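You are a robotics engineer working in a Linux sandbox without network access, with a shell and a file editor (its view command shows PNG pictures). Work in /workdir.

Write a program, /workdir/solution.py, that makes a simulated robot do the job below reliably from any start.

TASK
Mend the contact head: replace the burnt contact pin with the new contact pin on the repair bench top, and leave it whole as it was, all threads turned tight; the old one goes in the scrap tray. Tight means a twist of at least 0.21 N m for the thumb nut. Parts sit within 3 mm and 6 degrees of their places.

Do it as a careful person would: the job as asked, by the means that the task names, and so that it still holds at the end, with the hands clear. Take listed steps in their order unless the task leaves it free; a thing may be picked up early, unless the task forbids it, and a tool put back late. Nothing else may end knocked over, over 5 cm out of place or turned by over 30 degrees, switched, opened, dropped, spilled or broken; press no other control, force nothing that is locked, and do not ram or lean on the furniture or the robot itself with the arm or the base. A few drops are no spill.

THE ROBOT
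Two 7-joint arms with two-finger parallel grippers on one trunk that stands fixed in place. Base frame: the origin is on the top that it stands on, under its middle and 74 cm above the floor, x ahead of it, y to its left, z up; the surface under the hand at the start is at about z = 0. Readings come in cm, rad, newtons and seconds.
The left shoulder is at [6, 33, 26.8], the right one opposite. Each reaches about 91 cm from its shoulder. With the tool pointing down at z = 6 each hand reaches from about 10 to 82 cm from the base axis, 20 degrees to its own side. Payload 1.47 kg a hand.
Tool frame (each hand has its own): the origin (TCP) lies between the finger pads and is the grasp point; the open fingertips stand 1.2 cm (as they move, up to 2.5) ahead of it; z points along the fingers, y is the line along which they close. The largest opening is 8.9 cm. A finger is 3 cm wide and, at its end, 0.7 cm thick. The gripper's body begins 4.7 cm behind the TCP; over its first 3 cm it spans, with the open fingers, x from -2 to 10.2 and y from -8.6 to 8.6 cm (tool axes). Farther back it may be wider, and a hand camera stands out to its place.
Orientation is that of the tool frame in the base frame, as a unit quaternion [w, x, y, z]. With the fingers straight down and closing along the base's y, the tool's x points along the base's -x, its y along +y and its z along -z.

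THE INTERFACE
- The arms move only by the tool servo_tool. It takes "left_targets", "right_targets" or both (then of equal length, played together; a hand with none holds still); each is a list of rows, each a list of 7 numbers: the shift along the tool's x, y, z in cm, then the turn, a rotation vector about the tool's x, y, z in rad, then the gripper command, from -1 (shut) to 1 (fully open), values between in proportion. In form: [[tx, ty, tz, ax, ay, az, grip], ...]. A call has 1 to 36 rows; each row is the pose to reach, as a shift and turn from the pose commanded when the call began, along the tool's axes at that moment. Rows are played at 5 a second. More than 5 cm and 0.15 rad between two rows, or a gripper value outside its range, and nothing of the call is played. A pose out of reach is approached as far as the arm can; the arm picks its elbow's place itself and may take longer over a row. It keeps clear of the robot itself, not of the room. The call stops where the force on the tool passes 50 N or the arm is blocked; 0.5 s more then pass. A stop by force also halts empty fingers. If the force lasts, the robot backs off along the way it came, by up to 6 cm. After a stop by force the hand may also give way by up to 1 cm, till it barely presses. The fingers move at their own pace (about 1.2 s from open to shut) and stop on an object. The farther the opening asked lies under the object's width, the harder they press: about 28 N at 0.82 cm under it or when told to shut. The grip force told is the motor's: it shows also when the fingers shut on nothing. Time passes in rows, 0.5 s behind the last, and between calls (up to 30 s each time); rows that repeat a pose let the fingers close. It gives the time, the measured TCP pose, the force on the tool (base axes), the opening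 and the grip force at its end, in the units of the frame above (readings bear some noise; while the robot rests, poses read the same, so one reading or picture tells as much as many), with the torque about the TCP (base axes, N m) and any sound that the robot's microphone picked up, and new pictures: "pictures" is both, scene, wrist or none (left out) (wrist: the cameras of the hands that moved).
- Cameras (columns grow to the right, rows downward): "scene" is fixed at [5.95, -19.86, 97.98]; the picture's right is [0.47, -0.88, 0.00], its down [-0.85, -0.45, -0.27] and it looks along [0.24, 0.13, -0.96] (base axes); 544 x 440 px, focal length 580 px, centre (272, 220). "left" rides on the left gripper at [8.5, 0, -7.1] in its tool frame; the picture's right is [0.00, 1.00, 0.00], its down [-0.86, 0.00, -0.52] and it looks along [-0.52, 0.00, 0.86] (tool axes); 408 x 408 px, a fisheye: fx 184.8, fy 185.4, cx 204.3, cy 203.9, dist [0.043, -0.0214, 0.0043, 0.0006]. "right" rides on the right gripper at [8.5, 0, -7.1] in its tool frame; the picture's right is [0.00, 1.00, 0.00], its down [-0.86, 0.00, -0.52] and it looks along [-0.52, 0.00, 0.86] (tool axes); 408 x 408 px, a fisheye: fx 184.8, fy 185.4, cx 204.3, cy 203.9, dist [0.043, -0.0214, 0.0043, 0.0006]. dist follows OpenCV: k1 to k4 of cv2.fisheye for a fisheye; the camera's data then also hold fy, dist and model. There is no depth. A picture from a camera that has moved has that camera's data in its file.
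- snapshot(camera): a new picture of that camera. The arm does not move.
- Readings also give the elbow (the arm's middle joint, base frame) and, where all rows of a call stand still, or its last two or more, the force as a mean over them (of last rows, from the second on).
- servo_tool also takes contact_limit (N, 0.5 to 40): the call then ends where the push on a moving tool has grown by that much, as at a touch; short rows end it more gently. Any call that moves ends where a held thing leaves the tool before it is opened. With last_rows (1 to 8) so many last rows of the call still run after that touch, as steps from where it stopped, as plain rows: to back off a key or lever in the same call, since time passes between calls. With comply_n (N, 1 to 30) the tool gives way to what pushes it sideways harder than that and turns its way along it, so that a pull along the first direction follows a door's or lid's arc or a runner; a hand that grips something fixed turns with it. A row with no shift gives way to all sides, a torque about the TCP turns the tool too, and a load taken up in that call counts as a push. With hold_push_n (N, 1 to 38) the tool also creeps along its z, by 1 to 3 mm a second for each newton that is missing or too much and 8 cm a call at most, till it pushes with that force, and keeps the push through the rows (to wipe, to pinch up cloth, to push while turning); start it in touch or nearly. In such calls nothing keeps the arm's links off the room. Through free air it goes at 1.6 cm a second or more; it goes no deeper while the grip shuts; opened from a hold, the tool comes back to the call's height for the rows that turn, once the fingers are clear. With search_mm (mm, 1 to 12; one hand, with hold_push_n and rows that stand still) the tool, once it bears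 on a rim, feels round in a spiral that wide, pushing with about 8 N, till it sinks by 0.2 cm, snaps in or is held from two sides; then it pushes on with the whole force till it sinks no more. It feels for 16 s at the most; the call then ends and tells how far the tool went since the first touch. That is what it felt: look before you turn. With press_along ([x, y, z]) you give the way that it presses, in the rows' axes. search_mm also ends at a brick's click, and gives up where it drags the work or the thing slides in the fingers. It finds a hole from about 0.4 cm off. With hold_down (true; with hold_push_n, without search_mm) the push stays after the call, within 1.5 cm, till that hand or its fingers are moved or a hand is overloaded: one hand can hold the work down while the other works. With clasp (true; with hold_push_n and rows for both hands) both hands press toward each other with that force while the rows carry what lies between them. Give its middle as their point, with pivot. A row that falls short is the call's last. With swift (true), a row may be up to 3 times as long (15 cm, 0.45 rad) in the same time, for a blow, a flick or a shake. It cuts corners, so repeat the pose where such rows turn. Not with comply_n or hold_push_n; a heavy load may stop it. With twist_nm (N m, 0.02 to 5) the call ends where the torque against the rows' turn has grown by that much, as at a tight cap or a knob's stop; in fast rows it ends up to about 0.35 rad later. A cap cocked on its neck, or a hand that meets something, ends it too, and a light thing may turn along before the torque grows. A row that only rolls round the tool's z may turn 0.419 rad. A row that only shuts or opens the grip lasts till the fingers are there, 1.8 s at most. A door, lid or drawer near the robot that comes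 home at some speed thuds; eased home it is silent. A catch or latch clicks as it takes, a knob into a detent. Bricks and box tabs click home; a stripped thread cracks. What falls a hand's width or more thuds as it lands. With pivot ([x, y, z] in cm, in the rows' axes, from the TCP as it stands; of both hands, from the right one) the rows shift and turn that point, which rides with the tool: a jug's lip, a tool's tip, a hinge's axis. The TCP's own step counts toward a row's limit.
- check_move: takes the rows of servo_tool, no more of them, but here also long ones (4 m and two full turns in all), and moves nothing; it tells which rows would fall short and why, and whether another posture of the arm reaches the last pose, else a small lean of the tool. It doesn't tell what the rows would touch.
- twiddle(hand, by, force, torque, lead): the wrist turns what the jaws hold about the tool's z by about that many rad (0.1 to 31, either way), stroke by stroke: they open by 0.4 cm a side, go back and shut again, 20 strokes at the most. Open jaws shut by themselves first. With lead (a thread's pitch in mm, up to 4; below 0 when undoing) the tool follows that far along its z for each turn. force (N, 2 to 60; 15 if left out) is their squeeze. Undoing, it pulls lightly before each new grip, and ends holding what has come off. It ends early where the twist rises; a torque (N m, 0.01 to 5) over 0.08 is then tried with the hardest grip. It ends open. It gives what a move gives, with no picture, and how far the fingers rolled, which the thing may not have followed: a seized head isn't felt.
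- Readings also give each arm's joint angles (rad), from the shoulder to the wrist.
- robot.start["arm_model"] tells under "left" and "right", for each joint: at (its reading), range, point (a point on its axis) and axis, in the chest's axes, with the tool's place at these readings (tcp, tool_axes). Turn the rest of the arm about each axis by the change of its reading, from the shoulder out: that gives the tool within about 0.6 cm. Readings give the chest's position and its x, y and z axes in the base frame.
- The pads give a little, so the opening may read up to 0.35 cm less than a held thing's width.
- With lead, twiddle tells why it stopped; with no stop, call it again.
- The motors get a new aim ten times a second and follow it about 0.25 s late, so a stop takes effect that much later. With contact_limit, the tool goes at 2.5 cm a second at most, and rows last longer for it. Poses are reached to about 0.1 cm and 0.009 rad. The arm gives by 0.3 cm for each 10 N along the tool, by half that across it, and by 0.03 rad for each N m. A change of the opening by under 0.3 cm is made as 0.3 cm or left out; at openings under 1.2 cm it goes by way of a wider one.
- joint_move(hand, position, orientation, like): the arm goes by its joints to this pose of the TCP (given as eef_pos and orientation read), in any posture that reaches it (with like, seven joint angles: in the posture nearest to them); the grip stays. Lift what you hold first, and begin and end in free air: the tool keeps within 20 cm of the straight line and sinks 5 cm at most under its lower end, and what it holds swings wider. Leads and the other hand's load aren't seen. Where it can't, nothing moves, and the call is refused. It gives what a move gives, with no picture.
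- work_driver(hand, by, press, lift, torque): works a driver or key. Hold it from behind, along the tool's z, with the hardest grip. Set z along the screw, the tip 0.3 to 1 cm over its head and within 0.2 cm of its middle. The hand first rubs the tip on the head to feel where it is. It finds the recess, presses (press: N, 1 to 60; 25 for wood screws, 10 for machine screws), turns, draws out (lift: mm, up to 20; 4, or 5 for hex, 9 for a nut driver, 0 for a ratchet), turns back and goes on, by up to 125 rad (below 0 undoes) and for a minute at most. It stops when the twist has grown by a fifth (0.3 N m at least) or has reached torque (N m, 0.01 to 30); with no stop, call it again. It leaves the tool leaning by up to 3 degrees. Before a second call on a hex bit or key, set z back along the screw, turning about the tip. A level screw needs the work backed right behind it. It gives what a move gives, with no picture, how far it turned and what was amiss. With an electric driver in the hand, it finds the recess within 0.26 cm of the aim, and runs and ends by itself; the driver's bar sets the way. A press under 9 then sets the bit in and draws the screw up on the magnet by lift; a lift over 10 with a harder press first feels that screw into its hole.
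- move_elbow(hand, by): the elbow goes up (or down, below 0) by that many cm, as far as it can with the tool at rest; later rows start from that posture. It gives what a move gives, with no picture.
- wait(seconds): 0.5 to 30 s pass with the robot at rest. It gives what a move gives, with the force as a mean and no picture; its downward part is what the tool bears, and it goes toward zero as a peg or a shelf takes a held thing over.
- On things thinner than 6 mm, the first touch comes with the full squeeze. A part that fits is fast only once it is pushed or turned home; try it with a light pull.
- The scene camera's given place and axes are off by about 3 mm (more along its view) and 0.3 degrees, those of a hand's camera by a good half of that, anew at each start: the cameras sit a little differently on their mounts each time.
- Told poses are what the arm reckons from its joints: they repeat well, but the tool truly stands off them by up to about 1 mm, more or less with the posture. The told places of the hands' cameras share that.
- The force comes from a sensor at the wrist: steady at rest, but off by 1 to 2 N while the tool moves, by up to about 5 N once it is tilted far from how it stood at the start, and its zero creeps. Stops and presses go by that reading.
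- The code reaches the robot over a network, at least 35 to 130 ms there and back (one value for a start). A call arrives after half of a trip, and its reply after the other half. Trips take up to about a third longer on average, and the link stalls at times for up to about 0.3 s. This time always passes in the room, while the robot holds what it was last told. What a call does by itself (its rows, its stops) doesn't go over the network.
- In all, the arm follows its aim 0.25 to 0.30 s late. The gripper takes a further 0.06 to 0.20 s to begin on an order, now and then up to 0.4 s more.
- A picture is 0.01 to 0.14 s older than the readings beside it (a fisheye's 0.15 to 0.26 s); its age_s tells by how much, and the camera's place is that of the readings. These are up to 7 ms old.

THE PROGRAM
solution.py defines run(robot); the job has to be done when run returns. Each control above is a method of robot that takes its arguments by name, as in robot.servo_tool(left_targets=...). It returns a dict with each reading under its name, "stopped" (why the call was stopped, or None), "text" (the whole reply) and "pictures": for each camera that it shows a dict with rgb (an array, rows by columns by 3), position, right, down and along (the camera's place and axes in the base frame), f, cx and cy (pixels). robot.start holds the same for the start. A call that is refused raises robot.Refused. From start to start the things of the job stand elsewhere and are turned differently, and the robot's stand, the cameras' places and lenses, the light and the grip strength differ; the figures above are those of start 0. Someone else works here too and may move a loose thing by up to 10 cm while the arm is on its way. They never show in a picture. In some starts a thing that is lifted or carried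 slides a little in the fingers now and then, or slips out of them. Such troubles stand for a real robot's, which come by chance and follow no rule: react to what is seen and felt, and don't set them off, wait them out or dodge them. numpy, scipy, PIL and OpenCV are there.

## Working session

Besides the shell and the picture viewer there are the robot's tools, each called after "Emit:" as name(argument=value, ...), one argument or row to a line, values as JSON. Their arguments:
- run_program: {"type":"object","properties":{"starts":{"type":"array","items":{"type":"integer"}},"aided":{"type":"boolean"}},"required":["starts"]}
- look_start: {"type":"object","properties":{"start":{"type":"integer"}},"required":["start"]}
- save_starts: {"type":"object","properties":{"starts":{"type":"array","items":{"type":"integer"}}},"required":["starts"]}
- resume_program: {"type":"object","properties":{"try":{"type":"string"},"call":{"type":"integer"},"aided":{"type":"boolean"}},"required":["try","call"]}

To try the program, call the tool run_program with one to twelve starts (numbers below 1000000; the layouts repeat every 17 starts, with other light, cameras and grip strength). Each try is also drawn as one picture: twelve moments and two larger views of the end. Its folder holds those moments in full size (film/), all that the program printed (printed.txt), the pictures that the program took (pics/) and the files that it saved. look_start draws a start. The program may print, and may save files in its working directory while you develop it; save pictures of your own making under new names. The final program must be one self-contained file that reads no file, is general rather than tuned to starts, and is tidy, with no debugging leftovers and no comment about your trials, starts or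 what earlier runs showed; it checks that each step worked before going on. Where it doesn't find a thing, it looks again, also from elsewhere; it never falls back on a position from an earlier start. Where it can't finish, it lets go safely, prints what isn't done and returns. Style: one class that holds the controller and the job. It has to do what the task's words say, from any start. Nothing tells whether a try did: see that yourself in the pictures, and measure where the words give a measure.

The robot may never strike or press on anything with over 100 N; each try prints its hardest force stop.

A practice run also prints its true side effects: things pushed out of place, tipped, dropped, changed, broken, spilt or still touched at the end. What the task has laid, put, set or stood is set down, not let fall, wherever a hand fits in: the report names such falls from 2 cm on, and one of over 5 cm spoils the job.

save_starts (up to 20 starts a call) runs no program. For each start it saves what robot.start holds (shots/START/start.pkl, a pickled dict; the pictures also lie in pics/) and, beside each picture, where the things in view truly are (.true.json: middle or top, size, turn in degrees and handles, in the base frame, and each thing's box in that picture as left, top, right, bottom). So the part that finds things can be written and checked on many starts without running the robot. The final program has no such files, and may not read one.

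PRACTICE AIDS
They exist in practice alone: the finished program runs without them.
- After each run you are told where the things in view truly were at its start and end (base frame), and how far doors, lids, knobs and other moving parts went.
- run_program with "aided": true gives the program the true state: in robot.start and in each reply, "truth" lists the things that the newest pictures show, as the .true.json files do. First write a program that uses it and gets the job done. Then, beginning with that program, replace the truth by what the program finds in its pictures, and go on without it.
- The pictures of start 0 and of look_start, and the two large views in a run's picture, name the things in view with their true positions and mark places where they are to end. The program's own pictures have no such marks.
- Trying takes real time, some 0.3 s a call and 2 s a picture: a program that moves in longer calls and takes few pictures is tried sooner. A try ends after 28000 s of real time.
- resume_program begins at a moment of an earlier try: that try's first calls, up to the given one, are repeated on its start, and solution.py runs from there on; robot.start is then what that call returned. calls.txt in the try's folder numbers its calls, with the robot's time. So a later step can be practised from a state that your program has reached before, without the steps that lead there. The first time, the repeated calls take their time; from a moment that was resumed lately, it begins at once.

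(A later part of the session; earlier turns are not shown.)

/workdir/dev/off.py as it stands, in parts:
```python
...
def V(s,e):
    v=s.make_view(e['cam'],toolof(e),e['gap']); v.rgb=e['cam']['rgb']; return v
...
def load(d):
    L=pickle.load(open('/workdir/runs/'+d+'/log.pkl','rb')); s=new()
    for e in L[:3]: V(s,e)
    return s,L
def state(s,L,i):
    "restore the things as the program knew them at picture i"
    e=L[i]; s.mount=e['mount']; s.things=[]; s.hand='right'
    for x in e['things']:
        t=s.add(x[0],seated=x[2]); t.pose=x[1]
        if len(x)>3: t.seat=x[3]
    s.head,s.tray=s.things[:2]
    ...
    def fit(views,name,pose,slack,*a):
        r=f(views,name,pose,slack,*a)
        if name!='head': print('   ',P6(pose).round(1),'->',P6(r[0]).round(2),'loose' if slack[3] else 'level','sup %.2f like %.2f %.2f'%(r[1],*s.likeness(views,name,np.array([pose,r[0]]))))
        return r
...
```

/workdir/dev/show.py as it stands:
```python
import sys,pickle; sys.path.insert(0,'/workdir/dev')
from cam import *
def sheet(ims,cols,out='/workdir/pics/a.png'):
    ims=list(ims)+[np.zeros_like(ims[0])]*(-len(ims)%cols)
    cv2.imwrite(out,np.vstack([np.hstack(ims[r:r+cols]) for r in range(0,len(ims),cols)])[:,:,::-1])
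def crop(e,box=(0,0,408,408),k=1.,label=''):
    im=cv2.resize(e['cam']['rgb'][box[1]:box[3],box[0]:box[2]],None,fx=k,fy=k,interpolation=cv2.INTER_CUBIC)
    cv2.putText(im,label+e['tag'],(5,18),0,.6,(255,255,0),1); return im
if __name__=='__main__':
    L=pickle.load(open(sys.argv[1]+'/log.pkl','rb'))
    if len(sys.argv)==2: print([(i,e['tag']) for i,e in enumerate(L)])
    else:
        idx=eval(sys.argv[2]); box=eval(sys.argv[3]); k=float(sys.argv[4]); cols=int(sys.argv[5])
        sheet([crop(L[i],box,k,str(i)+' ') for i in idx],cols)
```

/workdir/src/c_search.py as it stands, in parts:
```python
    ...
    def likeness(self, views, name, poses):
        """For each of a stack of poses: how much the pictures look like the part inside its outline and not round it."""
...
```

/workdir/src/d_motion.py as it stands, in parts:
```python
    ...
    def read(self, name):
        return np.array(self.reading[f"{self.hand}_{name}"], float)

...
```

```bash
cd /workdir && cat > dev/f8.py <<'EOF'
exec(open('/workdir/dev/off.py').read())
for r in (17,19,28,18,22,30,31,32):
    s,L=load('022_start%d'%r); out=[]
    idx=[i for i,e in enumerate(L) if e['tag'].startswith('refit/look')]
    for i,name in zip(idx,('new pin','guide bar','clamp bar')):
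        state(s,L,i); p=[t for t in s.things if t.name==name][0]; v=[V(s,L[i])]
        pose,sup=s.fit(v,name,p.pose,(0.2,0.2,0.1,0,0,0.02),(3,2,1.5)); out.append('%s %.2f %.2f'%(name[:5],sup,s.likeness(v,name,pose[None])[0]))
    state(s,L,len(L)-1); v=[V(s,e) for e in L[-3:]]
    for p in s.things:
        if p.name in('nut','clamp bar'):
            pose,sup=s.fit(v,p.name,p.pose,(0.2,0.2,0.1,0,0,0.02),(3,2,1.5)); out.append('%s %.2f %.2f'%(p.name[:5],sup,s.likeness(v,p.name,pose[None])[0]))
    print(r,' | '.join(out))
EOF
python3 dev/f8.py
```

```text
17 new p 0.42 0.50 | guide 0.84 0.88 | clamp 0.90 0.60 | nut 0.78 0.86 | nut 0.77 0.83 | clamp 0.73 0.41
19 new p 0.33 0.58 | guide 0.88 0.85 | clamp 0.94 0.51 | nut 0.79 0.86 | nut 0.74 0.89 | clamp 0.60 0.42
28 new p 0.56 0.54 | guide 0.85 0.88 | clamp 0.91 0.57 | nut 0.74 0.83 | nut 0.70 0.84 | clamp 0.72 0.40
18 new p 0.57 0.69 | guide 0.83 0.86 | clamp 0.90 0.57 | nut 0.72 0.87 | nut 0.68 0.85 | clamp 0.65 0.47
22 new p 0.88 0.54 | guide 0.82 0.85 | clamp 0.88 0.54 | nut 0.77 0.86 | nut 0.78 0.85 | clamp 0.74 0.39
30 new p 0.54 0.69 | guide 0.84 0.82 | clamp 0.89 0.56 | nut 0.64 0.83 | nut 0.67 0.88 | clamp 0.50 0.41
31 new p 0.79 0.57 | guide 0.89 0.86 | clamp 0.90 0.58 | nut 0.76 0.85 | nut 0.74 0.85 | clamp 0.69 0.40
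32 new p 0.78 0.57 | guide 0.85 0.87 | clamp 0.92 0.64 | nut 0.75 0.84 | nut 0.74 0.84 | clamp 0.54 0.40
```

Emit:
run_program(
  starts=[17,18,19,24,25,28,29,33,20,23,26,27],
  aided=true,
)

```text
start 17: the program ran to its end; ended at 763 s after 473 calls; force stops 0; side effects: none; picture: runs/025_start17/film.png
truly, at the start (base frame, cm): contact pin middle [24.0, -15.8, 6.3], turned -45.0 degrees; contact pin middle [26.0, -17.8, 6.3], turned -45.0 degrees; contact pin middle [45.5, -11.5, 3.1], turned -67.0 degrees; guide bar middle [26.0, -17.8, 6.1], turned -45.0 degrees; clamp bar middle [26.0, -17.8, 7.0], turned -45.0 degrees; thumb nut middle [20.6, -12.4, 8.1], turned -45.0 degrees; thumb nut middle [31.4, -23.2, 8.1], turned -45.0 degrees; burnt contact pin middle [28.0, -19.8, 6.3], turned -45.0 degrees; scrap tray top [19.0, 4.8, 0.4], turned -45.0 degrees; leaflet middle [55.3, 3.8, 13.3], turned -49.0 degrees; contact head body middle [26.0, -17.8, 4.6], turned -45.0 degrees; scrap tray middle [19.0, 4.8, 1.3], turned -45.0 degrees
truly, at the end (base frame, cm): contact pin middle [24.0, -15.9, 6.3], turned -45.0 degrees; contact pin middle [26.0, -17.9, 6.3], turned -45.0 degrees; contact pin middle [28.0, -19.9, 6.3], turned -91.0 degrees; guide bar middle [26.0, -17.9, 6.1], turned -45.0 degrees; clamp bar middle [26.0, -17.9, 7.0], turned -45.0 degrees; thumb nut middle [20.7, -12.5, 8.1], turned 31.0 degrees; thumb nut middle [31.4, -23.3, 8.1], turned 77.0 degrees; burnt contact pin middle [18.8, 4.8, 3.5], turned 0.0 degrees; scrap tray top [19.0, 4.8, 0.4], turned -45.0 degrees; contact head body middle [26.0, -17.9, 4.6], turned -45.0 degrees; scrap tray middle [19.0, 4.8, 1.3], turned -45.0 degrees; leaflet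 middle [55.3, 3.8, 13.3], turned -49.0 degrees
the contact head is mended
calls 473 checks 74 pics 60 clock 763.2 real 922

start 18: the program ran to its end; ended at 761 s after 465 calls; force stops 0; side effects: none; picture: runs/025_start18/film.png
truly, at the start (base frame, cm): contact pin middle [24.0, -15.8, 6.3], turned -45.0 degrees; contact pin middle [26.0, -17.8, 6.3], turned -45.0 degrees; contact pin middle [45.1, -17.3, 3.1], turned -164.0 degrees; guide bar middle [26.0, -17.8, 6.1], turned -45.0 degrees; clamp bar middle [26.0, -17.8, 7.0], turned -45.0 degrees; thumb nut middle [20.6, -12.4, 8.1], turned -45.0 degrees; thumb nut middle [31.4, -23.2, 8.1], turned -45.0 degrees; burnt contact pin middle [28.0, -19.8, 6.3], turned -45.0 degrees; scrap tray top [19.0, 4.8, 0.4], turned -45.0 degrees; leaflet middle [44.3, 6.0, 13.3], turned -50.0 degrees; contact head body middle [26.0, -17.8, 4.6], turned -45.0 degrees; scrap tray middle [19.0, 4.8, 1.3], turned -45.0 degrees
truly, at the end (base frame, cm): contact pin middle [23.8, -15.8, 6.3], turned -45.0 degrees; contact pin middle [25.8, -17.8, 6.3], turned -45.0 degrees; contact pin middle [27.8, -19.8, 6.3], turned -89.0 degrees; guide bar middle [25.8, -17.7, 6.1], turned -45.0 degrees; clamp bar middle [25.8, -17.8, 7.0], turned -45.0 degrees; thumb nut middle [20.4, -12.5, 8.1], turned -112.0 degrees; thumb nut middle [31.2, -23.2, 8.1], turned 35.0 degrees; burnt contact pin middle [18.9, 4.8, 3.5], turned 0.0 degrees; scrap tray top [19.0, 4.8, 0.4], turned -45.0 degrees; contact head body middle [25.8, -17.8, 4.6], turned -45.0 degrees; scrap tray middle [19.0, 4.8, 1.3], turned -45.0 degrees; leaflet middle [44.3, 6.0, 13.3], turned -50.0 degrees
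the contact head is mended
calls 465 checks 71 pics 59 clock 760.8 real 919

start 19: the program ran to its end; ended at 789 s after 463 calls; force stops 0; side effects: none; picture: runs/025_start19/film.png
truly, at the start (base frame, cm): contact pin middle [20.8, 16.8, 6.3], turned -90.0 degrees; contact pin middle [20.8, 14.0, 6.3], turned -90.0 degrees; contact pin middle [19.0, -16.0, 3.1], turned 9.0 degrees; guide bar middle [20.8, 14.0, 6.1], turned -90.0 degrees; clamp bar middle [20.8, 14.0, 7.0], turned -90.0 degrees; thumb nut middle [20.8, 21.6, 8.1], turned -90.0 degrees; thumb nut middle [20.8, 6.4, 8.1], turned -90.0 degrees; burnt contact pin middle [20.8, 11.2, 6.3], turned -90.0 degrees; scrap tray top [31.8, 35.0, 0.4], turned -90.0 degrees; leaflet middle [56.1, 21.9, 13.3], turned -91.0 degrees; scrap tray middle [31.8, 35.0, 1.3], turned -90.0 degrees; contact head body middle [20.8, 14.0, 4.6], turned -90.0 degrees
truly, at the end (base frame, cm): contact pin middle [20.7, 16.7, 6.3], turned -90.0 degrees; contact pin middle [20.7, 14.0, 6.3], turned -90.0 degrees; contact pin middle [20.7, 11.1, 6.3], turned 32.0 degrees; guide bar middle [20.7, 14.0, 6.1], turned -90.0 degrees; clamp bar middle [20.7, 13.9, 7.0], turned -90.0 degrees; thumb nut middle [20.7, 21.6, 8.1], turned -9.0 degrees; thumb nut middle [20.7, 6.4, 8.1], turned -31.0 degrees; burnt contact pin middle [31.8, 34.9, 3.5], turned -22.0 degrees; scrap tray top [31.8, 35.0, 0.4], turned -90.0 degrees; contact head body middle [20.7, 14.0, 4.6], turned -90.0 degrees; scrap tray middle [31.8, 35.0, 1.3], turned -90.0 degrees; leaflet middle [56.1, 21.9, 13.3], turned -91.0 degrees
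the contact head is mended
calls 463 checks 70 pics 60 clock 788.7 real 903

start 24: the program ran to its end; ended at 466 s after 319 calls; force stops 0; side effects: none; picture: runs/025_start24/film.png
truly, at the start (base frame, cm): contact pin middle [17.0, -8.8, 6.3], turned -45.0 degrees; contact pin middle [18.9, -10.8, 6.3], turned -45.0 degrees; contact pin middle [33.0, -20.2, 3.1], turned 129.0 degrees; guide bar middle [18.9, -10.8, 6.1], turned -45.0 degrees; clamp bar middle [18.9, -10.8, 7.0], turned -45.0 degrees; thumb nut middle [13.6, -5.4, 8.1], turned -45.0 degrees; thumb nut middle [24.3, -16.1, 8.1], turned -45.0 degrees; burnt contact pin middle [20.9, -12.7, 6.3], turned -45.0 degrees; leaflet middle [44.1, 5.7, 13.3], turned -51.0 degrees; contact head body middle [18.9, -10.8, 4.6], turned -45.0 degrees
truly, at the end (base frame, cm): contact pin middle [16.8, -8.9, 6.3], turned -45.0 degrees; contact pin middle [18.8, -10.9, 6.3], turned -45.0 degrees; contact pin middle [36.2, -23.2, 0.8], turned 21.0 degrees; guide bar middle [31.6, -12.9, 2.9], turned -45.0 degrees; clamp bar middle [35.4, -36.5, 0.4], turned -157.0 degrees; thumb nut middle [24.1, 3.6, 0.8], turned -85.0 degrees; thumb nut middle [34.9, -28.2, 0.8], turned -105.0 degrees; burnt contact pin middle [20.8, -12.9, 6.3], turned -45.0 degrees; scrap tray top [11.9, 11.9, 0.4], turned -45.0 degrees; contact head body middle [18.8, -10.9, 4.6], turned -45.0 degrees; leaflet middle [44.1, 5.7, 13.3], turned -51.0 degrees; scrap tray middle [11.9, 11.9, 1.3], turned -45.0 degrees
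the guide bar slipped out of the fingers; trying again
stopped: the guide bar is nowhere to be seen
not done: take off the guide bar; put the burnt pin in the tray; fit the new pin; fit the guide bar; fit the clamp bar; screw the nut tight; screw the nut tight
calls 319 checks 77 pics 38 clock 465.9 real 473

start 25: the program ran to its end; ended at 434 s after 277 calls; force stops 0; side effects: none; picture: runs/025_start25/film.png
truly, at the start (base frame, cm): contact pin middle [15.8, 11.8, 6.3], turned -90.0 degrees; contact pin middle [15.8, 9.0, 6.3], turned -90.0 degrees; contact pin middle [23.5, -22.7, 3.1], turned 78.0 degrees; guide bar middle [15.8, 9.0, 6.1], turned -90.0 degrees; clamp bar middle [15.8, 9.0, 7.0], turned -90.0 degrees; thumb nut middle [15.8, 16.6, 8.1], turned -90.0 degrees; thumb nut middle [15.8, 1.4, 8.1], turned -90.0 degrees; burnt contact pin middle [15.8, 6.2, 6.3], turned -90.0 degrees; scrap tray top [26.8, 30.0, 0.4], turned -90.0 degrees; leaflet middle [52.1, 1.2, 13.3], turned -90.0 degrees; scrap tray middle [26.8, 30.0, 1.3], turned -90.0 degrees; contact head body middle [15.8, 9.0, 4.6], turned -90.0 degrees
truly, at the end (base frame, cm): contact pin middle [15.7, 11.8, 6.3], turned -89.0 degrees; contact pin middle [15.7, 9.0, 6.3], turned -90.0 degrees; contact pin middle [24.0, -20.9, 0.8], turned -43.0 degrees; guide bar middle [33.7, -15.1, 0.5], turned -90.0 degrees; clamp bar middle [39.8, 36.0, 0.4], turned -85.0 degrees; thumb nut middle [29.3, 15.2, 0.8], turned -96.0 degrees; thumb nut middle [29.3, 1.4, 0.8], turned -96.0 degrees; burnt contact pin middle [26.8, 29.9, 3.5], turned -12.0 degrees; scrap tray top [26.8, 30.0, 0.4], turned -90.0 degrees; contact head body middle [15.7, 9.0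, 4.6], turned -90.0 degrees; leaflet middle [52.1, 1.2, 13.3], turned -90.0 degrees
the new pin slipped out of the fingers; trying again
stopped: row 1 steps farther than a row can; nothing moved
not done: fit the new pin; fit the guide bar; fit the clamp bar; screw the nut tight; screw the nut tight
calls 276 checks 55 pics 30 clock 433.6 real 401

start 28: the program ran to its end; ended at 811 s after 489 calls; force stops 0; side effects: none; picture: runs/025_start28/film.png
truly, at the start (base frame, cm): contact pin middle [17.0, -8.8, 6.3], turned -45.0 degrees; contact pin middle [18.9, -10.8, 6.3], turned -45.0 degrees; contact pin middle [29.2, -25.2, 3.1], turned -7.0 degrees; guide bar middle [18.9, -10.8, 6.1], turned -45.0 degrees; clamp bar middle [18.9, -10.8, 7.0], turned -45.0 degrees; thumb nut middle [13.6, -5.4, 8.1], turned -45.0 degrees; thumb nut middle [24.3, -16.1, 8.1], turned -45.0 degrees; burnt contact pin middle [20.9, -12.7, 6.3], turned -45.0 degrees; scrap tray top [11.9, 11.9, 0.4], turned -45.0 degrees; leaflet middle [43.6, 0.0, 13.3], turned -31.0 degrees; contact head body middle [18.9, -10.8, 4.6], turned -45.0 degrees
truly, at the end (base frame, cm): contact pin middle [17.0, -8.8, 6.3], turned -45.0 degrees; contact pin middle [19.0, -10.8, 6.3], turned -45.0 degrees; contact pin middle [21.0, -12.8, 6.3], turned 37.0 degrees; guide bar middle [19.0, -10.8, 6.1], turned -45.0 degrees; clamp bar middle [19.0, -10.8, 7.0], turned -45.0 degrees; thumb nut middle [13.6, -5.5, 8.1], turned 47.0 degrees; thumb nut middle [24.4, -16.2, 8.1], turned 87.0 degrees; burnt contact pin middle [11.7, 11.9, 3.5], turned -22.0 degrees; scrap tray top [11.9, 11.9, 0.4], turned -45.0 degrees; contact head body middle [19.0, -10.8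, 4.6], turned -45.0 degrees; leaflet middle [43.6, 0.0, 13.3], turned -31.0 degrees; scrap tray middle [11.9, 11.9, 1.3], turned -45.0 degrees
the contact head is mended
calls 489 checks 73 pics 65 clock 810.8 real 935

start 29: the program ran to its end; ended at 764 s after 462 calls; force stops 0; side effects: none; picture: runs/025_start29/film.png
truly, at the start (base frame, cm): contact pin middle [24.0, -15.8, 6.3], turned -45.0 degrees; contact pin middle [26.0, -17.8, 6.3], turned -45.0 degrees; contact pin middle [38.8, -24.2, 3.1], turned 22.0 degrees; guide bar middle [26.0, -17.8, 6.1], turned -45.0 degrees; clamp bar middle [26.0, -17.8, 7.0], turned -45.0 degrees; thumb nut middle [20.6, -12.4, 8.1], turned -45.0 degrees; thumb nut middle [31.4, -23.2, 8.1], turned -45.0 degrees; burnt contact pin middle [28.0, -19.8, 6.3], turned -45.0 degrees; scrap tray top [19.0, 4.8, 0.4], turned -45.0 degrees; leaflet middle [46.7, 0.9, 13.3], turned -46.0 degrees; contact head body middle [26.0, -17.8, 4.6], turned -45.0 degrees; scrap tray middle [19.0, 4.8, 1.3], turned -45.0 degrees
truly, at the end (base frame, cm): contact pin middle [24.0, -15.8, 6.3], turned -45.0 degrees; contact pin middle [25.9, -17.8, 6.3], turned -45.0 degrees; contact pin middle [27.9, -19.7, 6.3], turned 23.0 degrees; guide bar middle [25.9, -17.7, 6.1], turned -45.0 degrees; clamp bar middle [26.0, -17.7, 7.0], turned -45.0 degrees; thumb nut middle [20.5, -12.4, 8.1], turned 42.0 degrees; thumb nut middle [31.3, -23.1, 8.1], turned 1.0 degrees; burnt contact pin middle [18.9, 5.0, 3.5], turned 0.0 degrees; scrap tray top [19.0, 4.9, 0.4], turned -45.0 degrees; contact head body middle [25.9, -17.8, 4.6], turned -45.0 degrees; leaflet middle [46.7, 0.9, 13.3], turned -46.0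 degrees; scrap tray middle [19.0, 4.9, 1.3], turned -45.0 degrees
the contact head is mended
calls 462 checks 71 pics 58 clock 763.9 real 899

start 33: the program ran to its end; ended at 457 s after 284 calls; force stops 0; side effects: ch burnt was dropped, not set down; picture: runs/025_start33/film.png
truly, at the start (base frame, cm): contact pin middle [20.8, -3.2, 6.3], turned -90.0 degrees; contact pin middle [20.8, -6.0, 6.3], turned -90.0 degrees; contact pin middle [27.8, -36.6, 3.1], turned 114.0 degrees; guide bar middle [20.8, -6.0, 6.1], turned -90.0 degrees; clamp bar middle [20.8, -6.0, 7.0], turned -90.0 degrees; thumb nut middle [20.8, 1.6, 8.1], turned -90.0 degrees; thumb nut middle [20.8, -13.6, 8.1], turned -90.0 degrees; burnt contact pin middle [20.8, -8.8, 6.3], turned -90.0 degrees; scrap tray top [36.6, -12.7, 0.4], turned -117.0 degrees; leaflet middle [56.9, -0.7, 13.3], turned -92.0 degrees; scrap tray middle [36.6, -12.7, 1.3], turned -117.0 degrees; contact head body middle [20.8, -6.0, 4.6], turned -90.0 degrees
truly, at the end (base frame, cm): contact pin middle [20.8, -3.3, 6.3], turned -90.0 degrees; contact pin middle [20.8, -6.1, 6.3], turned -90.0 degrees; contact pin middle [27.8, -36.6, 3.1], turned 114.0 degrees; guide bar middle [38.8, -33.1, 0.5], turned -120.0 degrees; clamp bar middle [22.4, 17.9, 0.4], turned -138.0 degrees; thumb nut middle [25.4, 10.5, 0.8], turned -118.0 degrees; thumb nut middle [34.5, 2.7, 0.8], turned -115.0 degrees; burnt contact pin middle [39.6, -7.9, 1.2], turned -110.0 degrees; scrap tray top [37.0, -12.5, 0.4], turned -116.0 degrees; scrap tray middle [37.0, -12.5, 1.3], turned -116.0 degrees; leaflet middle [56.9, -0.7, 13.3], turned -92.0 degrees; contact head body middle [20.8, -6.0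, 4.6], turned -90.0 degrees
something is in the way; trying again
something is in the way; trying again
something is in the way; trying again
something is in the way; trying again
something is in the way; trying again
the burnt pin slipped out of the fingers; trying again
stopped: row 1 steps farther than a row can; nothing moved
not done: put the burnt pin in the tray; fit the new pin; fit the guide bar; fit the clamp bar; screw the nut tight; screw the nut tight
calls 283 checks 53 pics 30 clock 456.8 real 446

start 20: the program ran to its end; ended at 765 s after 455 calls; force stops 0; side effects: none; picture: runs/025_start20/film.png
truly, at the start (base frame, cm): contact pin middle [20.8, 16.8, 6.3], turned -90.0 degrees; contact pin middle [20.8, 14.0, 6.3], turned -90.0 degrees; contact pin middle [20.1, -9.5, 3.1], turned 131.0 degrees; guide bar middle [20.8, 14.0, 6.1], turned -90.0 degrees; clamp bar middle [20.8, 14.0, 7.0], turned -90.0 degrees; thumb nut middle [20.8, 21.6, 8.1], turned -90.0 degrees; thumb nut middle [20.8, 6.4, 8.1], turned -90.0 degrees; burnt contact pin middle [20.8, 11.2, 6.3], turned -90.0 degrees; scrap tray top [31.8, 35.0, 0.4], turned -90.0 degrees; leaflet middle [51.5, 16.1, 13.3], turned -98.0 degrees; scrap tray middle [31.8, 35.0, 1.3], turned -90.0 degrees; contact head body middle [20.8, 14.0, 4.6], turned -90.0 degrees
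truly, at the end (base frame, cm): contact pin middle [20.8, 16.8, 6.3], turned -90.0 degrees; contact pin middle [20.8, 14.0, 6.3], turned -90.0 degrees; contact pin middle [20.8, 11.2, 6.3], turned 153.0 degrees; guide bar middle [20.8, 14.0, 6.1], turned -90.0 degrees; clamp bar middle [20.8, 14.0, 7.0], turned -90.0 degrees; thumb nut middle [20.8, 21.6, 8.1], turned 26.0 degrees; thumb nut middle [20.8, 6.4, 8.1], turned -31.0 degrees; burnt contact pin middle [31.8, 35.0, 3.5], turned -22.0 degrees; scrap tray top [31.8, 35.0, 0.4], turned -90.0 degrees; contact head body middle [20.8, 14.0, 4.6], turned -90.0 degrees; scrap tray middle [31.8, 35.0, 1.3], turned -90.0 degrees; leaflet middle [51.5, 16.1, 13.3], turned -98.0 degrees
the contact head is mended
calls 455 checks 71 pics 58 clock 765.5 real 876

start 23: the program ran to its end; ended at 758 s after 452 calls; force stops 0; side effects: none; picture: runs/025_start23/film.png
truly, at the start (base frame, cm): contact pin middle [20.8, 16.8, 6.3], turned -90.0 degrees; contact pin middle [20.8, 14.0, 6.3], turned -90.0 degrees; contact pin middle [31.1, 17.6, 3.1], turned 174.0 degrees; guide bar middle [20.8, 14.0, 6.1], turned -90.0 degrees; clamp bar middle [20.8, 14.0, 7.0], turned -90.0 degrees; thumb nut middle [20.8, 21.6, 8.1], turned -90.0 degrees; thumb nut middle [20.8, 6.4, 8.1], turned -90.0 degrees; burnt contact pin middle [20.8, 11.2, 6.3], turned -90.0 degrees; scrap tray top [31.8, 35.0, 0.4], turned -90.0 degrees; leaflet middle [54.5, 5.5, 13.3], turned -81.0 degrees; scrap tray middle [31.8, 35.0, 1.3], turned -90.0 degrees; contact head body middle [20.8, 14.0, 4.6], turned -90.0 degrees
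truly, at the end (base frame, cm): contact pin middle [20.8, 16.8, 6.3], turned -90.0 degrees; contact pin middle [20.8, 14.0, 6.3], turned -90.0 degrees; contact pin middle [20.8, 11.2, 6.3], turned 129.0 degrees; guide bar middle [20.8, 13.9, 6.1], turned -90.0 degrees; clamp bar middle [20.8, 14.0, 7.0], turned -90.0 degrees; thumb nut middle [20.8, 21.6, 8.1], turned -14.0 degrees; thumb nut middle [20.8, 6.4, 8.1], turned -30.0 degrees; burnt contact pin middle [31.8, 35.0, 3.5], turned -22.0 degrees; scrap tray top [31.8, 35.0, 0.4], turned -90.0 degrees; contact head body middle [20.8, 14.0, 4.6], turned -90.0 degrees; scrap tray middle [31.8, 35.0, 1.3], turned -90.0 degrees; leaflet middle [54.5, 5.5, 13.3], turned -81.0 degrees
the contact head is mended
calls 452 checks 71 pics 57 clock 757.8 real 852

start 26: the program ran to its end; ended at 751 s after 467 calls; force stops 0; side effects: none; picture: runs/025_start26/film.png
truly, at the start (base frame, cm): contact pin middle [24.0, -15.8, 6.3], turned -45.0 degrees; contact pin middle [26.0, -17.8, 6.3], turned -45.0 degrees; contact pin middle [38.7, -12.2, 3.1], turned -84.0 degrees; guide bar middle [26.0, -17.8, 6.1], turned -45.0 degrees; clamp bar middle [26.0, -17.8, 7.0], turned -45.0 degrees; thumb nut middle [20.6, -12.4, 8.1], turned -45.0 degrees; thumb nut middle [31.4, -23.2, 8.1], turned -45.0 degrees; burnt contact pin middle [28.0, -19.8, 6.3], turned -45.0 degrees; scrap tray top [19.0, 4.8, 0.4], turned -45.0 degrees; leaflet middle [50.1, 2.4, 13.3], turned -47.0 degrees; contact head body middle [26.0, -17.8, 4.6], turned -45.0 degrees; scrap tray middle [19.0, 4.8, 1.3], turned -45.0 degrees
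truly, at the end (base frame, cm): contact pin middle [24.0, -15.8, 6.3], turned -45.0 degrees; contact pin middle [26.0, -17.7, 6.3], turned -45.0 degrees; contact pin middle [28.0, -19.7, 6.3], turned -86.0 degrees; guide bar middle [26.0, -17.7, 6.1], turned -45.0 degrees; clamp bar middle [26.1, -17.7, 7.0], turned -45.0 degrees; thumb nut middle [20.6, -12.4, 8.1], turned -11.0 degrees; thumb nut middle [31.4, -23.1, 8.1], turned 34.0 degrees; burnt contact pin middle [18.9, 5.0, 3.5], turned 0.0 degrees; scrap tray top [19.0, 4.8, 0.4], turned -45.0 degrees; contact head body middle [26.0, -17.8, 4.6], turned -45.0 degrees; scrap tray middle [19.0, 4.8, 1.3], turned -45.0 degrees; leaflet middle [50.1, 2.4, 13.3], turned -47.0 degrees
the contact head is mended
calls 467 checks 71 pics 61 clock 750.9 real 869

start 27: the program ran to its end; ended at 813 s after 506 calls; force stops 0; side effects: none; picture: runs/025_start27/film.png
truly, at the start (base frame, cm): contact pin middle [24.0, -15.8, 6.3], turned -45.0 degrees; contact pin middle [26.0, -17.8, 6.3], turned -45.0 degrees; contact pin middle [38.2, -14.9, 3.1], turned -25.0 degrees; guide bar middle [26.0, -17.8, 6.1], turned -45.0 degrees; clamp bar middle [26.0, -17.8, 7.0], turned -45.0 degrees; thumb nut middle [20.6, -12.4, 8.1], turned -45.0 degrees; thumb nut middle [31.4, -23.2, 8.1], turned -45.0 degrees; burnt contact pin middle [28.0, -19.8, 6.3], turned -45.0 degrees; scrap tray top [19.0, 4.8, 0.4], turned -45.0 degrees; leaflet middle [56.7, 2.1, 13.3], turned -44.0 degrees; contact head body middle [26.0, -17.8, 4.6], turned -45.0 degrees; scrap tray middle [19.0, 4.8, 1.3], turned -45.0 degrees
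truly, at the end (base frame, cm): contact pin middle [23.9, -15.8, 6.3], turned -45.0 degrees; contact pin middle [25.9, -17.8, 6.3], turned -45.0 degrees; contact pin middle [27.9, -19.8, 6.3], turned -26.0 degrees; guide bar middle [25.9, -17.8, 6.1], turned -45.0 degrees; clamp bar middle [26.0, -17.8, 7.0], turned -45.0 degrees; thumb nut middle [20.5, -12.4, 8.1], turned 27.0 degrees; thumb nut middle [31.3, -23.2, 8.1], turned 6.0 degrees; burnt contact pin middle [18.8, 4.9, 3.5], turned 0.0 degrees; scrap tray top [19.0, 4.8, 0.4], turned -45.0 degrees; contact head body middle [25.9, -17.8, 4.6], turned -45.0 degrees; scrap tray middle [19.0, 4.8, 1.3], turned -45.0 degrees; leaflet middle [56.7, 2.1, 13.3], turned -44.0 degrees
the contact head is mended
calls 506 checks 71 pics 72 clock 812.5 real 958
```

```bash
cd /workdir && cat > dev/tr.sh <<'EOF'
#!/bin/bash
# tr.sh RUN from-pattern [lines]
awk -v pat="$2" '$0~pat{p=1} p' /workdir/runs/$1/trace.txt | sed -E 's/\(1 is at the shoulder\)//; s/short by[^;]*;//; s/ Tz [-0-9.]*//; s/row [0-9]+ \((left|right) hand\): changed by as much as was asked/TOUCH/; s/^ +/ /' | awk '/check_move/{n++; last=$0; next} {if(n){print "   [" n " checks] " substr(last,1,110); n=0} print}' | grep -v "${4:-zzzz}" | cut -c1-170 | head -${3:-60}
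EOF
chmod +x dev/tr.sh; echo == 25; dev/tr.sh 025_start25 "slipped" 40; echo == 33;  dev/tr.sh 025_start33 "> scrap" 90 PIC
```

```text
== 25
 !! the new pin slipped out of the fingers
 #222 372 servo 3 [21.77, -14.52, 16.69] F [0.7, 0.4, 0.2] gap 2.67 0.0 J5-7 -0.0 1.0 -0.29 
 #223 373 servo 1 [21.75, -14.48, 17.22] F [0.9, 0.7, 0.0] gap 2.73 0.1 J5-7 -0.0 1.0 -0.29 
 > seek new pin
 #226 377 servo 17 [22.64, -7.63, 16.97] F [0.9, 0.5, -0.3] gap 2.67 0.0 J5-7 0.0 0.9 -2.36 
 #227 378 servo 1 [22.61, -7.64, 16.96] F [1.0, 0.4, 0.0] gap 2.67 0.1 J5-7 0.0 0.9 -2.36 
 #229 PIC 22
 TRUE contact pin [24.0, -20.9, 0.8] 0 95 [-0.6, 2.3]
 #232 383 servo 13 [22.6, -7.65, 17.01] F [0.6, 0.7, 0.1] gap 2.73 0.1 J5-7 0.0 0.9 -0.81 
 #233 383 servo 1 [22.62, -7.63, 17.0] F [0.7, 0.7, 0.3] gap 2.73 0.0 J5-7 0.0 0.9 -0.81 
 #235 PIC 23
 #238 388 servo 14 [22.61, -7.62, 16.98] F [0.4, 0.6, 0.3] gap 2.67 0.2 J5-7 0.0 0.9 0.79 
 #239 389 servo 1 [22.64, -7.61, 16.98] F [0.9, 0.8, 0.4] gap 2.67 0.0 J5-7 0.0 0.9 0.79 
 #241 PIC 24
 #244 394 servo 13 [22.56, -7.59, 17.08] F [0.9, 0.6, 0.1] gap 2.67 0.0 J5-7 0.0 0.9 2.34 
 #245 394 servo 1 [22.64, -7.67, 17.04] F [0.5, 0.8, 0.4] gap 2.67 0.0 J5-7 0.0 0.9 2.34 
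 #247 PIC 25
 fit nut [29.34 1.38 0.01|yaw 67.4 tilt 0.0] 1.00
 fit guide bar [33.77 -15.05 0.03|yaw 90.0 tilt 0.0] 0.99
 fit guide bar [33.77 -15.05 0.03|yaw 90.0 tilt 0.0] 0.99
 fit guide bar [33.79 -20.83 0.01|yaw 90.0 tilt 0.0] 0.46
 fit guide bar [33.78 -9.42 0.02|yaw 89.9 tilt 0.0] 0.47
 located [22.64 -23.57 1.05|yaw -117.6 tilt 94.3]
 #250 401 servo 5 [21.42, -19.85, 17.0] F [0.5, 0.1, 0.1] gap 2.73 0.1 J5-7 -0.1 1.0 2.44 
 #251 402 servo 1 [21.48, -19.77, 17.02] F [0.8, 0.7, 0.2] gap 2.73 0.0 J5-7 -0.1 1.0 2.44 
 #253 PIC 26
 #256 406 servo 13 [23.73, -9.58, 17.01] F [0.8, 0.6, 0.3] gap 2.67 0.0 J5-7 -0.0 0.9 0.81 
 #257 407 servo 1 [23.72, -9.61, 17.01] F [0.6, 0.6, 0.2] gap 2.67 0.0 J5-7 -0.0 0.9 0.82 
 #259 PIC 27
 #262 412 servo 15 [21.5, -19.76, 16.92] F [0.6, 0.5, 0.0] gap 2.67 0.0 J5-7 -0.3 1.0 -0.62 
 #263 413 servo 1 [21.49, -19.77, 17.04] F [0.7, 0.5, 0.2] gap 2.67 0.1 J5-7 -0.3 1.1 -0.62 
 #265 PIC 28
 #268 418 servo 13 [23.78, -9.61, 16.94] F [0.7, 0.6, -0.1] gap 2.67 0.0 J5-7 -0.1 0.9 -2.31 
 #269 418 servo 1 [23.73, -9.57, 16.95] F [0.5, 0.4, 0.5] gap 2.67 0.0 J5-7 -0.1 0.9 -2.31 
 #271 PIC 29
 fit guide bar [33.82 -15.07 -0.01|yaw 90.0 tilt 0.0] 0.96
 fit guide bar [33.82 -15.07 -0.01|yaw 90.0 tilt 0.0] 0.96
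 fit guide bar [33.84 -20.81 -0.02|yaw 90.0 tilt 0.0] 0.42
 fit guide bar [33.84 -9.43 -0.02|yaw 90.1 tilt 0.0] 0.46
 located [22.62 -23.58 1.03|yaw -118.1 tilt 94.3]
== 33
 > scrap burnt pin
 #197 336 servo 6 [36.79, -12.97, 17.19] F [-0.1, 0.1, -0.2] gap 1.16 22.5 J5-7 -0.1 0.9 -0.51 
 #198 337 servo 1 [36.74, -12.98, 17.19] F [-0.1, 0.0, -0.3] gap 1.16 22.8 J5-7 -0.1 0.9 -0.50 
 TRUE burnt contact pin [36.8, -12.9, 12.6] 0 0 [9.5, 15.8]
 fit tray [36.62 -12.72 0.00|yaw 63.3 tilt 0.0] 0.63
 fit tray [36.62 -12.72 0.00|yaw 63.4 tilt 0.0] 0.62
 #201 342 servo 12 [36.74, -13.02, 11.19] F [-0.2, 0.0, 0.1] gap 1.16 22.3 J5-7 -0.1 0.7 -0.53 
 TRUE burnt contact pin [36.8, -12.9, 6.7] 0 0 [3.5, 9.8]
 fit tray [36.61 -12.72 0.00|yaw 63.2 tilt 0.0] 0.65
 fit tray [36.61 -12.72 0.00|yaw 63.2 tilt 0.0] 0.65
 #204 346 servo 7 [36.66, -12.78, 8.04] F [-0.5, -0.2, 1.3] gap 1.16 23.0 J5-7 -0.0 0.6 -0.55  TOUCH
 !! something is in the way
 #205 347 servo 4 [36.61, -12.82, 16.78] F [-0.6, -0.3, -0.2] gap 1.16 22.2 J5-7 -0.1 0.9 -0.50 
 > scrap burnt pin
 #208 351 servo 14 [36.64, -12.74, 17.19] F [-0.2, -0.4, -0.4] gap 1.16 23.0 J5-7 -0.2 0.9 -2.01 
 #209 352 servo 1 [36.65, -12.75, 17.19] F [-0.2, -0.2, -0.2] gap 1.16 22.5 J5-7 -0.2 0.9 -2.01 
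 TRUE burnt contact pin [36.6, -12.8, 12.7] 0 1 [9.5, 15.8]
 fit tray [36.59 -12.84 0.00|yaw 63.1 tilt 0.0] 0.80
 #212 356 servo 12 [36.57, -12.74, 11.28] F [-0.5, -0.1, -0.2] gap 1.16 22.1 J5-7 -0.1 0.7 -2.06 
 TRUE burnt contact pin [36.5, -12.7, 6.7] 0 1 [3.6, 9.8]
 fit tray [36.67 -12.87 0.00|yaw 63.1 tilt 0.0] 0.74
 #215 360 servo 7 [36.7, -12.79, 8.05] F [-0.4, -0.1, 0.8] gap 1.16 23.0 J5-7 -0.1 0.6 -2.12  TOUCH
 !! something is in the way
 #216 361 servo 4 [36.63, -12.85, 16.81] F [-0.4, 0.2, 0.1] gap 1.16 23.1 J5-7 -0.2 0.9 -2.02 
 > scrap burnt pin
 #219 368 servo 29 [36.71, -12.89, 17.23] F [0.0, 0.0, -0.4] gap 1.16 23.1 J5-7 0.0 0.9 1.35 
 #220 369 servo 1 [36.67, -12.9, 17.21] F [0.0, -0.1, -0.5] gap 1.16 22.9 J5-7 0.0 0.9 1.35 
 fit tray [36.64 -12.83 0.00|yaw 63.3 tilt 0.0] 0.61
 fit tray [36.64 -12.83 0.00|yaw 63.3 tilt 0.0] 0.61
 #223 374 servo 12 [36.62, -12.85, 11.17] F [-0.3, 0.0, -0.2] gap 1.16 23.0 J5-7 0.0 0.7 1.36 
 fit tray [36.52 -12.79 0.00|yaw 63.5 tilt 0.0] 0.71
 #226 377 servo 7 [36.5, -12.83, 8.04] F [-0.3, -0.4, 0.7] gap 1.16 23.1 J5-7 0.0 0.6 1.37  TOUCH
 !! something is in the way
 #227 378 servo 4 [36.5, -12.87, 16.78] F [0.1, -0.1, -0.2] gap 1.16 22.8 J5-7 0.0 0.9 1.34 
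 > scrap burnt pin
 #230 382 servo 11 [36.58, -12.8, 17.23] F [-0.1, -0.4, -0.1] gap 1.16 22.3 J5-7 0.1 0.9 2.47 
 #231 382 servo 1 [36.57, -12.8, 17.23] F [-0.2, -0.4, -0.2] gap 1.16 22.8 J5-7 0.1 0.9 2.47 
 fit tray [36.59 -12.83 0.00|yaw 63.1 tilt 0.0] 0.76
 #234 387 servo 13 [36.56, -12.78, 11.23] F [0.0, -0.1, -0.6] gap 1.16 23.1 J5-7 0.1 0.7 2.49 
 TRUE burnt contact pin [36.5, -12.9, 6.5] 0 1 [3.4, 9.6]
 fit tray [36.60 -12.86 0.00|yaw 63.3 tilt 0.0] 0.77
 #237 390 servo 7 [36.65, -12.81, 8.26] F [0.0, -0.3, 0.4] gap 1.16 22.7 J5-7 0.0 0.6 2.52  TOUCH
 !! something is in the way
 #238 392 servo 4 [36.52, -12.87, 16.89] F [-0.1, -0.4, -0.3] gap 1.16 22.8 J5-7 0.1 0.9 2.47 
 > scrap burnt pin
 #241 397 servo 20 [36.6, -12.86, 17.16] F [-0.1, 0.2, -0.1] gap 1.16 22.9 J5-7 -0.0 0.9 0.23 
 #242 398 servo 1 [36.57, -12.91, 17.23] F [-0.5, -0.5, 0.0] gap 1.16 22.6 J5-7 -0.0 0.9 0.23 
 TRUE burnt contact pin [36.7, -12.9, 12.5] 0 1 [9.4, 15.6]
 fit tray [36.73 -12.75 0.00|yaw 63.4 tilt 0.0] 0.62
 fit tray [36.73 -12.75 0.00|yaw 63.4 tilt 0.0] 0.63
 #245 403 servo 13 [36.6, -12.85, 11.23] F [-0.4, -0.2, -0.2] gap 1.16 22.4 J5-7 -0.0 0.7 0.22 
 TRUE burnt contact pin [36.7, -12.9, 6.5] 0 1 [3.4, 9.6]
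 fit tray [36.74 -12.72 0.00|yaw 63.3 tilt 0.0] 0.60
 fit tray [36.74 -12.72 0.00|yaw 63.3 tilt 0.0] 0.60
 #248 407 servo 7 [36.68, -12.72, 8.27] F [-0.6, -0.1, 1.0] gap 1.16 23.0 J5-7 -0.0 0.6 0.21  TOUCH
 !! something is in the way
 #249 408 servo 4 [36.7, -12.75, 16.79] F [-0.2, 0.0, -0.8] gap 1.16 22.5 J5-7 -0.0 0.9 0.22 
 > scrap burnt pin
 #252 411 servo 18 [36.75, -12.74, 17.28] F [-0.2, -0.3, 0.2] gap 0.26 0.0 J5-7 -0.0 0.9 -0.12  row 4 (right hand): the held thing left the tool ('heard', 'thud')
 !! the burnt pin slipped out of the fingers
 #253 412 servo 3 [36.72, -12.78, 17.26] F [-0.5, -0.4, 0.1] gap 2.67 0.1 J5-7 -0.0 0.9 -0.12 
 #254 413 servo 1 [36.78, -12.78, 17.77] F [-0.3, -0.3, 0.5] gap 2.67 0.1 J5-7 -0.0 0.9 -0.12 
 > seek burnt pin
 #257 418 servo 18 [30.92, -16.6, 17.01] F [-0.3, -0.3, 0.3] gap 2.67 0.0 J5-7 -0.3 1.0 -2.11 
 #258 419 servo 1 [30.9, -16.59, 16.99] F [-0.2, -0.2, 0.5] gap 2.67 0.0 J5-7 -0.3 1.0 -2.11 
 TRUE burnt contact pin [39.6, -7.9, 1.2] 0 95 [0.0, 2.5]
 TRUE scrap tray [37.0, -12.5, 1.3] 0 0 [0.0, 2.5]
 #263 423 servo 13 [30.91, -16.59, 17.01] F [-0.6, -0.2, 0.4] gap 2.67 0.0 J5-7 -0.1 1.0 -0.73 
 #264 424 servo 1 [30.9, -16.59, 17.01] F [-0.4, -0.3, 0.3] gap 2.67 0.1 J5-7 -0.1 1.0 -0.73 
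 #269 429 servo 14 [30.88, -16.6, 17.03] F [-0.6, -0.2, 0.1] gap 2.67 0.0 J5-7 0.1 1.0 0.72 
 #270 430 servo 1 [30.88, -16.6, 17.02] F [-0.4, -0.1, 0.1] gap 2.67 0.0 J5-7 0.1 1.0 0.71 
 #275 434 servo 13 [30.87, -16.57, 16.98] F [-0.5, -0.1, 0.4] gap 2.67 0.0 J5-7 0.3 1.0 2.11 
 #276 435 servo 1 [30.88, -16.56, 17.0] F [-0.4, 0.1, 0.3] gap 2.67 0.2 J5-7 0.3 1.0 2.11 
 fit head [20.85 -6.12 0.02|yaw 89.9 tilt 0.0] 0.98
 fit tray [37.00 -12.68 0.00|yaw 64.2 tilt 0.0] 0.60
 fit tray [37.00 -12.68 0.00|yaw 64.2 tilt 0.0] 0.59
 fit nut [34.49 2.61 -0.01|yaw 171.7 tilt 0.0] 0.99
 located [36.83 -6.99 1.48|yaw -173.6 tilt 95.1]
 > reach_round burnt pin
 grasp [ 1.08 -1.25  0.  ] heading -20 cost 3.2 False awk 1.5
 #281 454 servo 15 [38.53, -8.34, 13.44] F [-0.7, 0.0, 0.4] gap 2.67 0.1 J5-7 0.0 0.8 1.11 
> withdraw
 #282 456 servo 3 [38.51, -8.43, 13.45] F [-0.6, -0.2, 0.5] gap 3.96 0.2 J5-7 0.0 0.8 1.11 
 #283 457 servo 3 [38.43, -8.39, 20.03] F [-0.2, 0.0, 0.2] gap 3.96 0.1 J5-7 0.1 1.0 1.07 
```

```bash
cd /workdir && dev/tr.sh 025_start24 "> carry guide" 70 "servo"; grep -h "seated" runs/025_*/trace.txt -B1 | grep -v "^--" | paste - - | sed -E 's/ +/ /g; s/\[.*\]//' | awk '{print $2,$3,$0}' | sed -E 's/fit .* ([0-9.]+)\s+seated/\1/' | sort | awk '{k=$1; s[k]=s[k] " " $(NF>0?0:0)} END{}' ; grep -h "seated" runs/025_*/trace.txt -B1 | grep -v "^--" | paste - - | sed -E 's/.*\] ([0-9.]+).*seated ([a-z]+).*(True|False) like (.*)/\2 \1 \4/' | sort | awk '{s[$1]=s[$1] " " $2 "/" $3} END{for(k in s) print k, s[k]}'
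```

```text
> carry guide bar
 > reach_round guide bar
 grasp [0. 0. 0.] heading 135 cost 0.8 True awk 0.6
 #165 PIC 13
 fit head [18.83 -11.02 -0.02|yaw 134.9 tilt 0.0] 0.95
 > draw_off guide bar
 > park guide bar
 !! the guide bar slipped out of the fingers
 > seek guide bar
 #181 PIC 14
 TRUE contact pin [36.2, -23.2, 0.8] 0 95 [-0.5, 2.2]
 TRUE guide bar [31.6, -12.9, 2.9] -45.0 90 [0.0, 5.8]
 TRUE burnt contact pin [20.8, -12.9, 6.3] 0 0 [3.2, 9.4]
 #187 PIC 15
 #193 PIC 16
 #199 PIC 17
 fit head [18.85 -11.00 0.04|yaw 134.9 tilt 0.0] 0.92
 fit new pin [32.81 -20.71 0.00|yaw -0.1 tilt 0.0] 0.06
 fit new pin [35.55 -22.89 -0.01|yaw -1.1 tilt 0.0] 0.17
 fit nut [34.79 -28.36 0.00|yaw 130.3 tilt 0.0] 1.00
 located None
 #203 PIC 18
 #209 PIC 19
 #215 PIC 20
 #221 PIC 21
 fit head [18.86 -11.03 0.05|yaw 134.7 tilt 0.0] 0.86
 fit new pin [33.20 -20.91 -0.00|yaw -0.1 tilt 0.0] 0.12
 fit new pin [35.55 -22.83 -0.00|yaw -0.6 tilt 0.0] 0.29
 fit nut [34.78 -28.37 -0.00|yaw 130.3 tilt 0.0] 0.97
 located None
 #227 PIC 22
 #233 PIC 23
 #239 PIC 24
 #245 PIC 25
 fit new pin [32.39 -19.82 -0.00|yaw 0.3 tilt 0.0] 0.00
 fit new pin [35.56 -22.77 0.00|yaw 0.1 tilt 0.0] 0.22
 fit nut [34.82 -28.38 -0.00|yaw 130.4 tilt 0.0] 1.00
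 fit clamp bar [35.31 -36.68 0.03|yaw 22.9 tilt 0.0] 0.96
 fit clamp bar [35.31 -36.68 0.03|yaw 22.9 tilt 0.0] 0.96
 fit clamp bar [30.05 -38.90 0.03|yaw 22.9 tilt 0.0] 0.55
 fit clamp bar [40.59 -34.44 0.02|yaw 22.9 tilt 0.0] 0.55
 located None
 #251 PIC 26
 #257 PIC 27
 #263 PIC 28
 #269 PIC 29
 fit nut [24.06 3.47 -0.00|yaw -175.4 tilt 0.0] 0.99
 located None
 #275 PIC 30
 #281 PIC 31
 #287 PIC 32
 #293 PIC 33
 fit head [18.83 -11.02 0.01|yaw 134.9 tilt 0.0] 0.96
 fit new pin [33.34 -20.58 0.00|yaw 0.2 tilt 0.0] 0.17
 fit new pin [35.47 -22.96 0.01|yaw -0.1 tilt 0.0] 0.25
 fit nut [34.75 -28.36 -0.02|yaw 131.0 tilt 0.0] 1.00
 located None
 #299 PIC 34
 #305 PIC 35
 #311 PIC 36
 #317 PIC 37
 fit new pin [32.57 -20.36 0.00|yaw 0.4 tilt 0.0] 0.06
 fit new pin [35.20 -22.51 0.00|yaw -1.0 tilt 0.0] 0.21
 fit nut [34.79 -28.36 0.00|yaw 130.2 tilt 0.0] 0.97
 located None
 !! the guide bar is nowhere to be seen
> withdraw
guide  0.80/0.75 0.81/0.70 0.81/0.70 0.81/0.72 0.82/0.70 0.82/0.71 0.85/0.70 0.85/0.71 0.88/0.70
nut  0.68/0.83 0.70/0.82 0.71/0.88 0.73/0.84 0.73/0.84 0.74/0.83 0.74/0.87 0.75/0.82 0.75/0.86 0.76/0.83 0.76/0.84 0.76/0.86 0.77/0.85 0.77/0.85 0.77/0.86 0.78/0.82 0.78/0.86 0.79/0.82
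new  0.66/0.69 0.71/0.68 0.71/0.70 0.75/0.68 0.76/0.70 0.77/0.70 0.80/0.67 0.80/0.68 0.83/0.67
clamp  0.49/0.40 0.53/0.45 0.54/0.70 0.57/0.40 0.58/0.69 0.66/0.75 0.67/0.73 0.69/0.42 0.69/0.59 0.70/0.41 0.70/0.41 0.70/0.42 0.71/0.40 0.71/0.41 0.71/0.69 0.84/0.58 0.87/0.59 0.89/0.62
```

```bash
cd /workdir && python3 dev/show.py runs/025_start24 "[14,15,16,17]" "(40,20,368,320)" 1.8 2; dev/tr.sh 025_start24 "> draw_off guide" 8
```

```text
 > draw_off guide bar
 #170 292 servo 15 [18.79, -10.95, 12.69] F [0.1, 0.1, -0.8] gap 3.41 25.5 J5-7 0.0 0.9 -1.33 
 > park guide bar
 #173 294 servo 13 [35.01, -17.44, 13.62] F [0.3, 0.1, 0.3] gap 2.44 0.1 J5-7 -0.1 0.8 -1.38  row 7 (right hand): the held thing left the tool
 !! the guide bar slipped out of the fingers
 #174 296 servo 3 [35.02, -17.44, 13.66] F [0.1, 0.2, 0.5] gap 4.91 0.1 J5-7 -0.1 0.8 -1.37 
 #175 297 servo 1 [35.02, -17.44, 14.14] F [0.2, -0.1, 0.0] gap 4.91 0.1 J5-7 -0.1 0.8 -1.37 
 > seek guide bar
```

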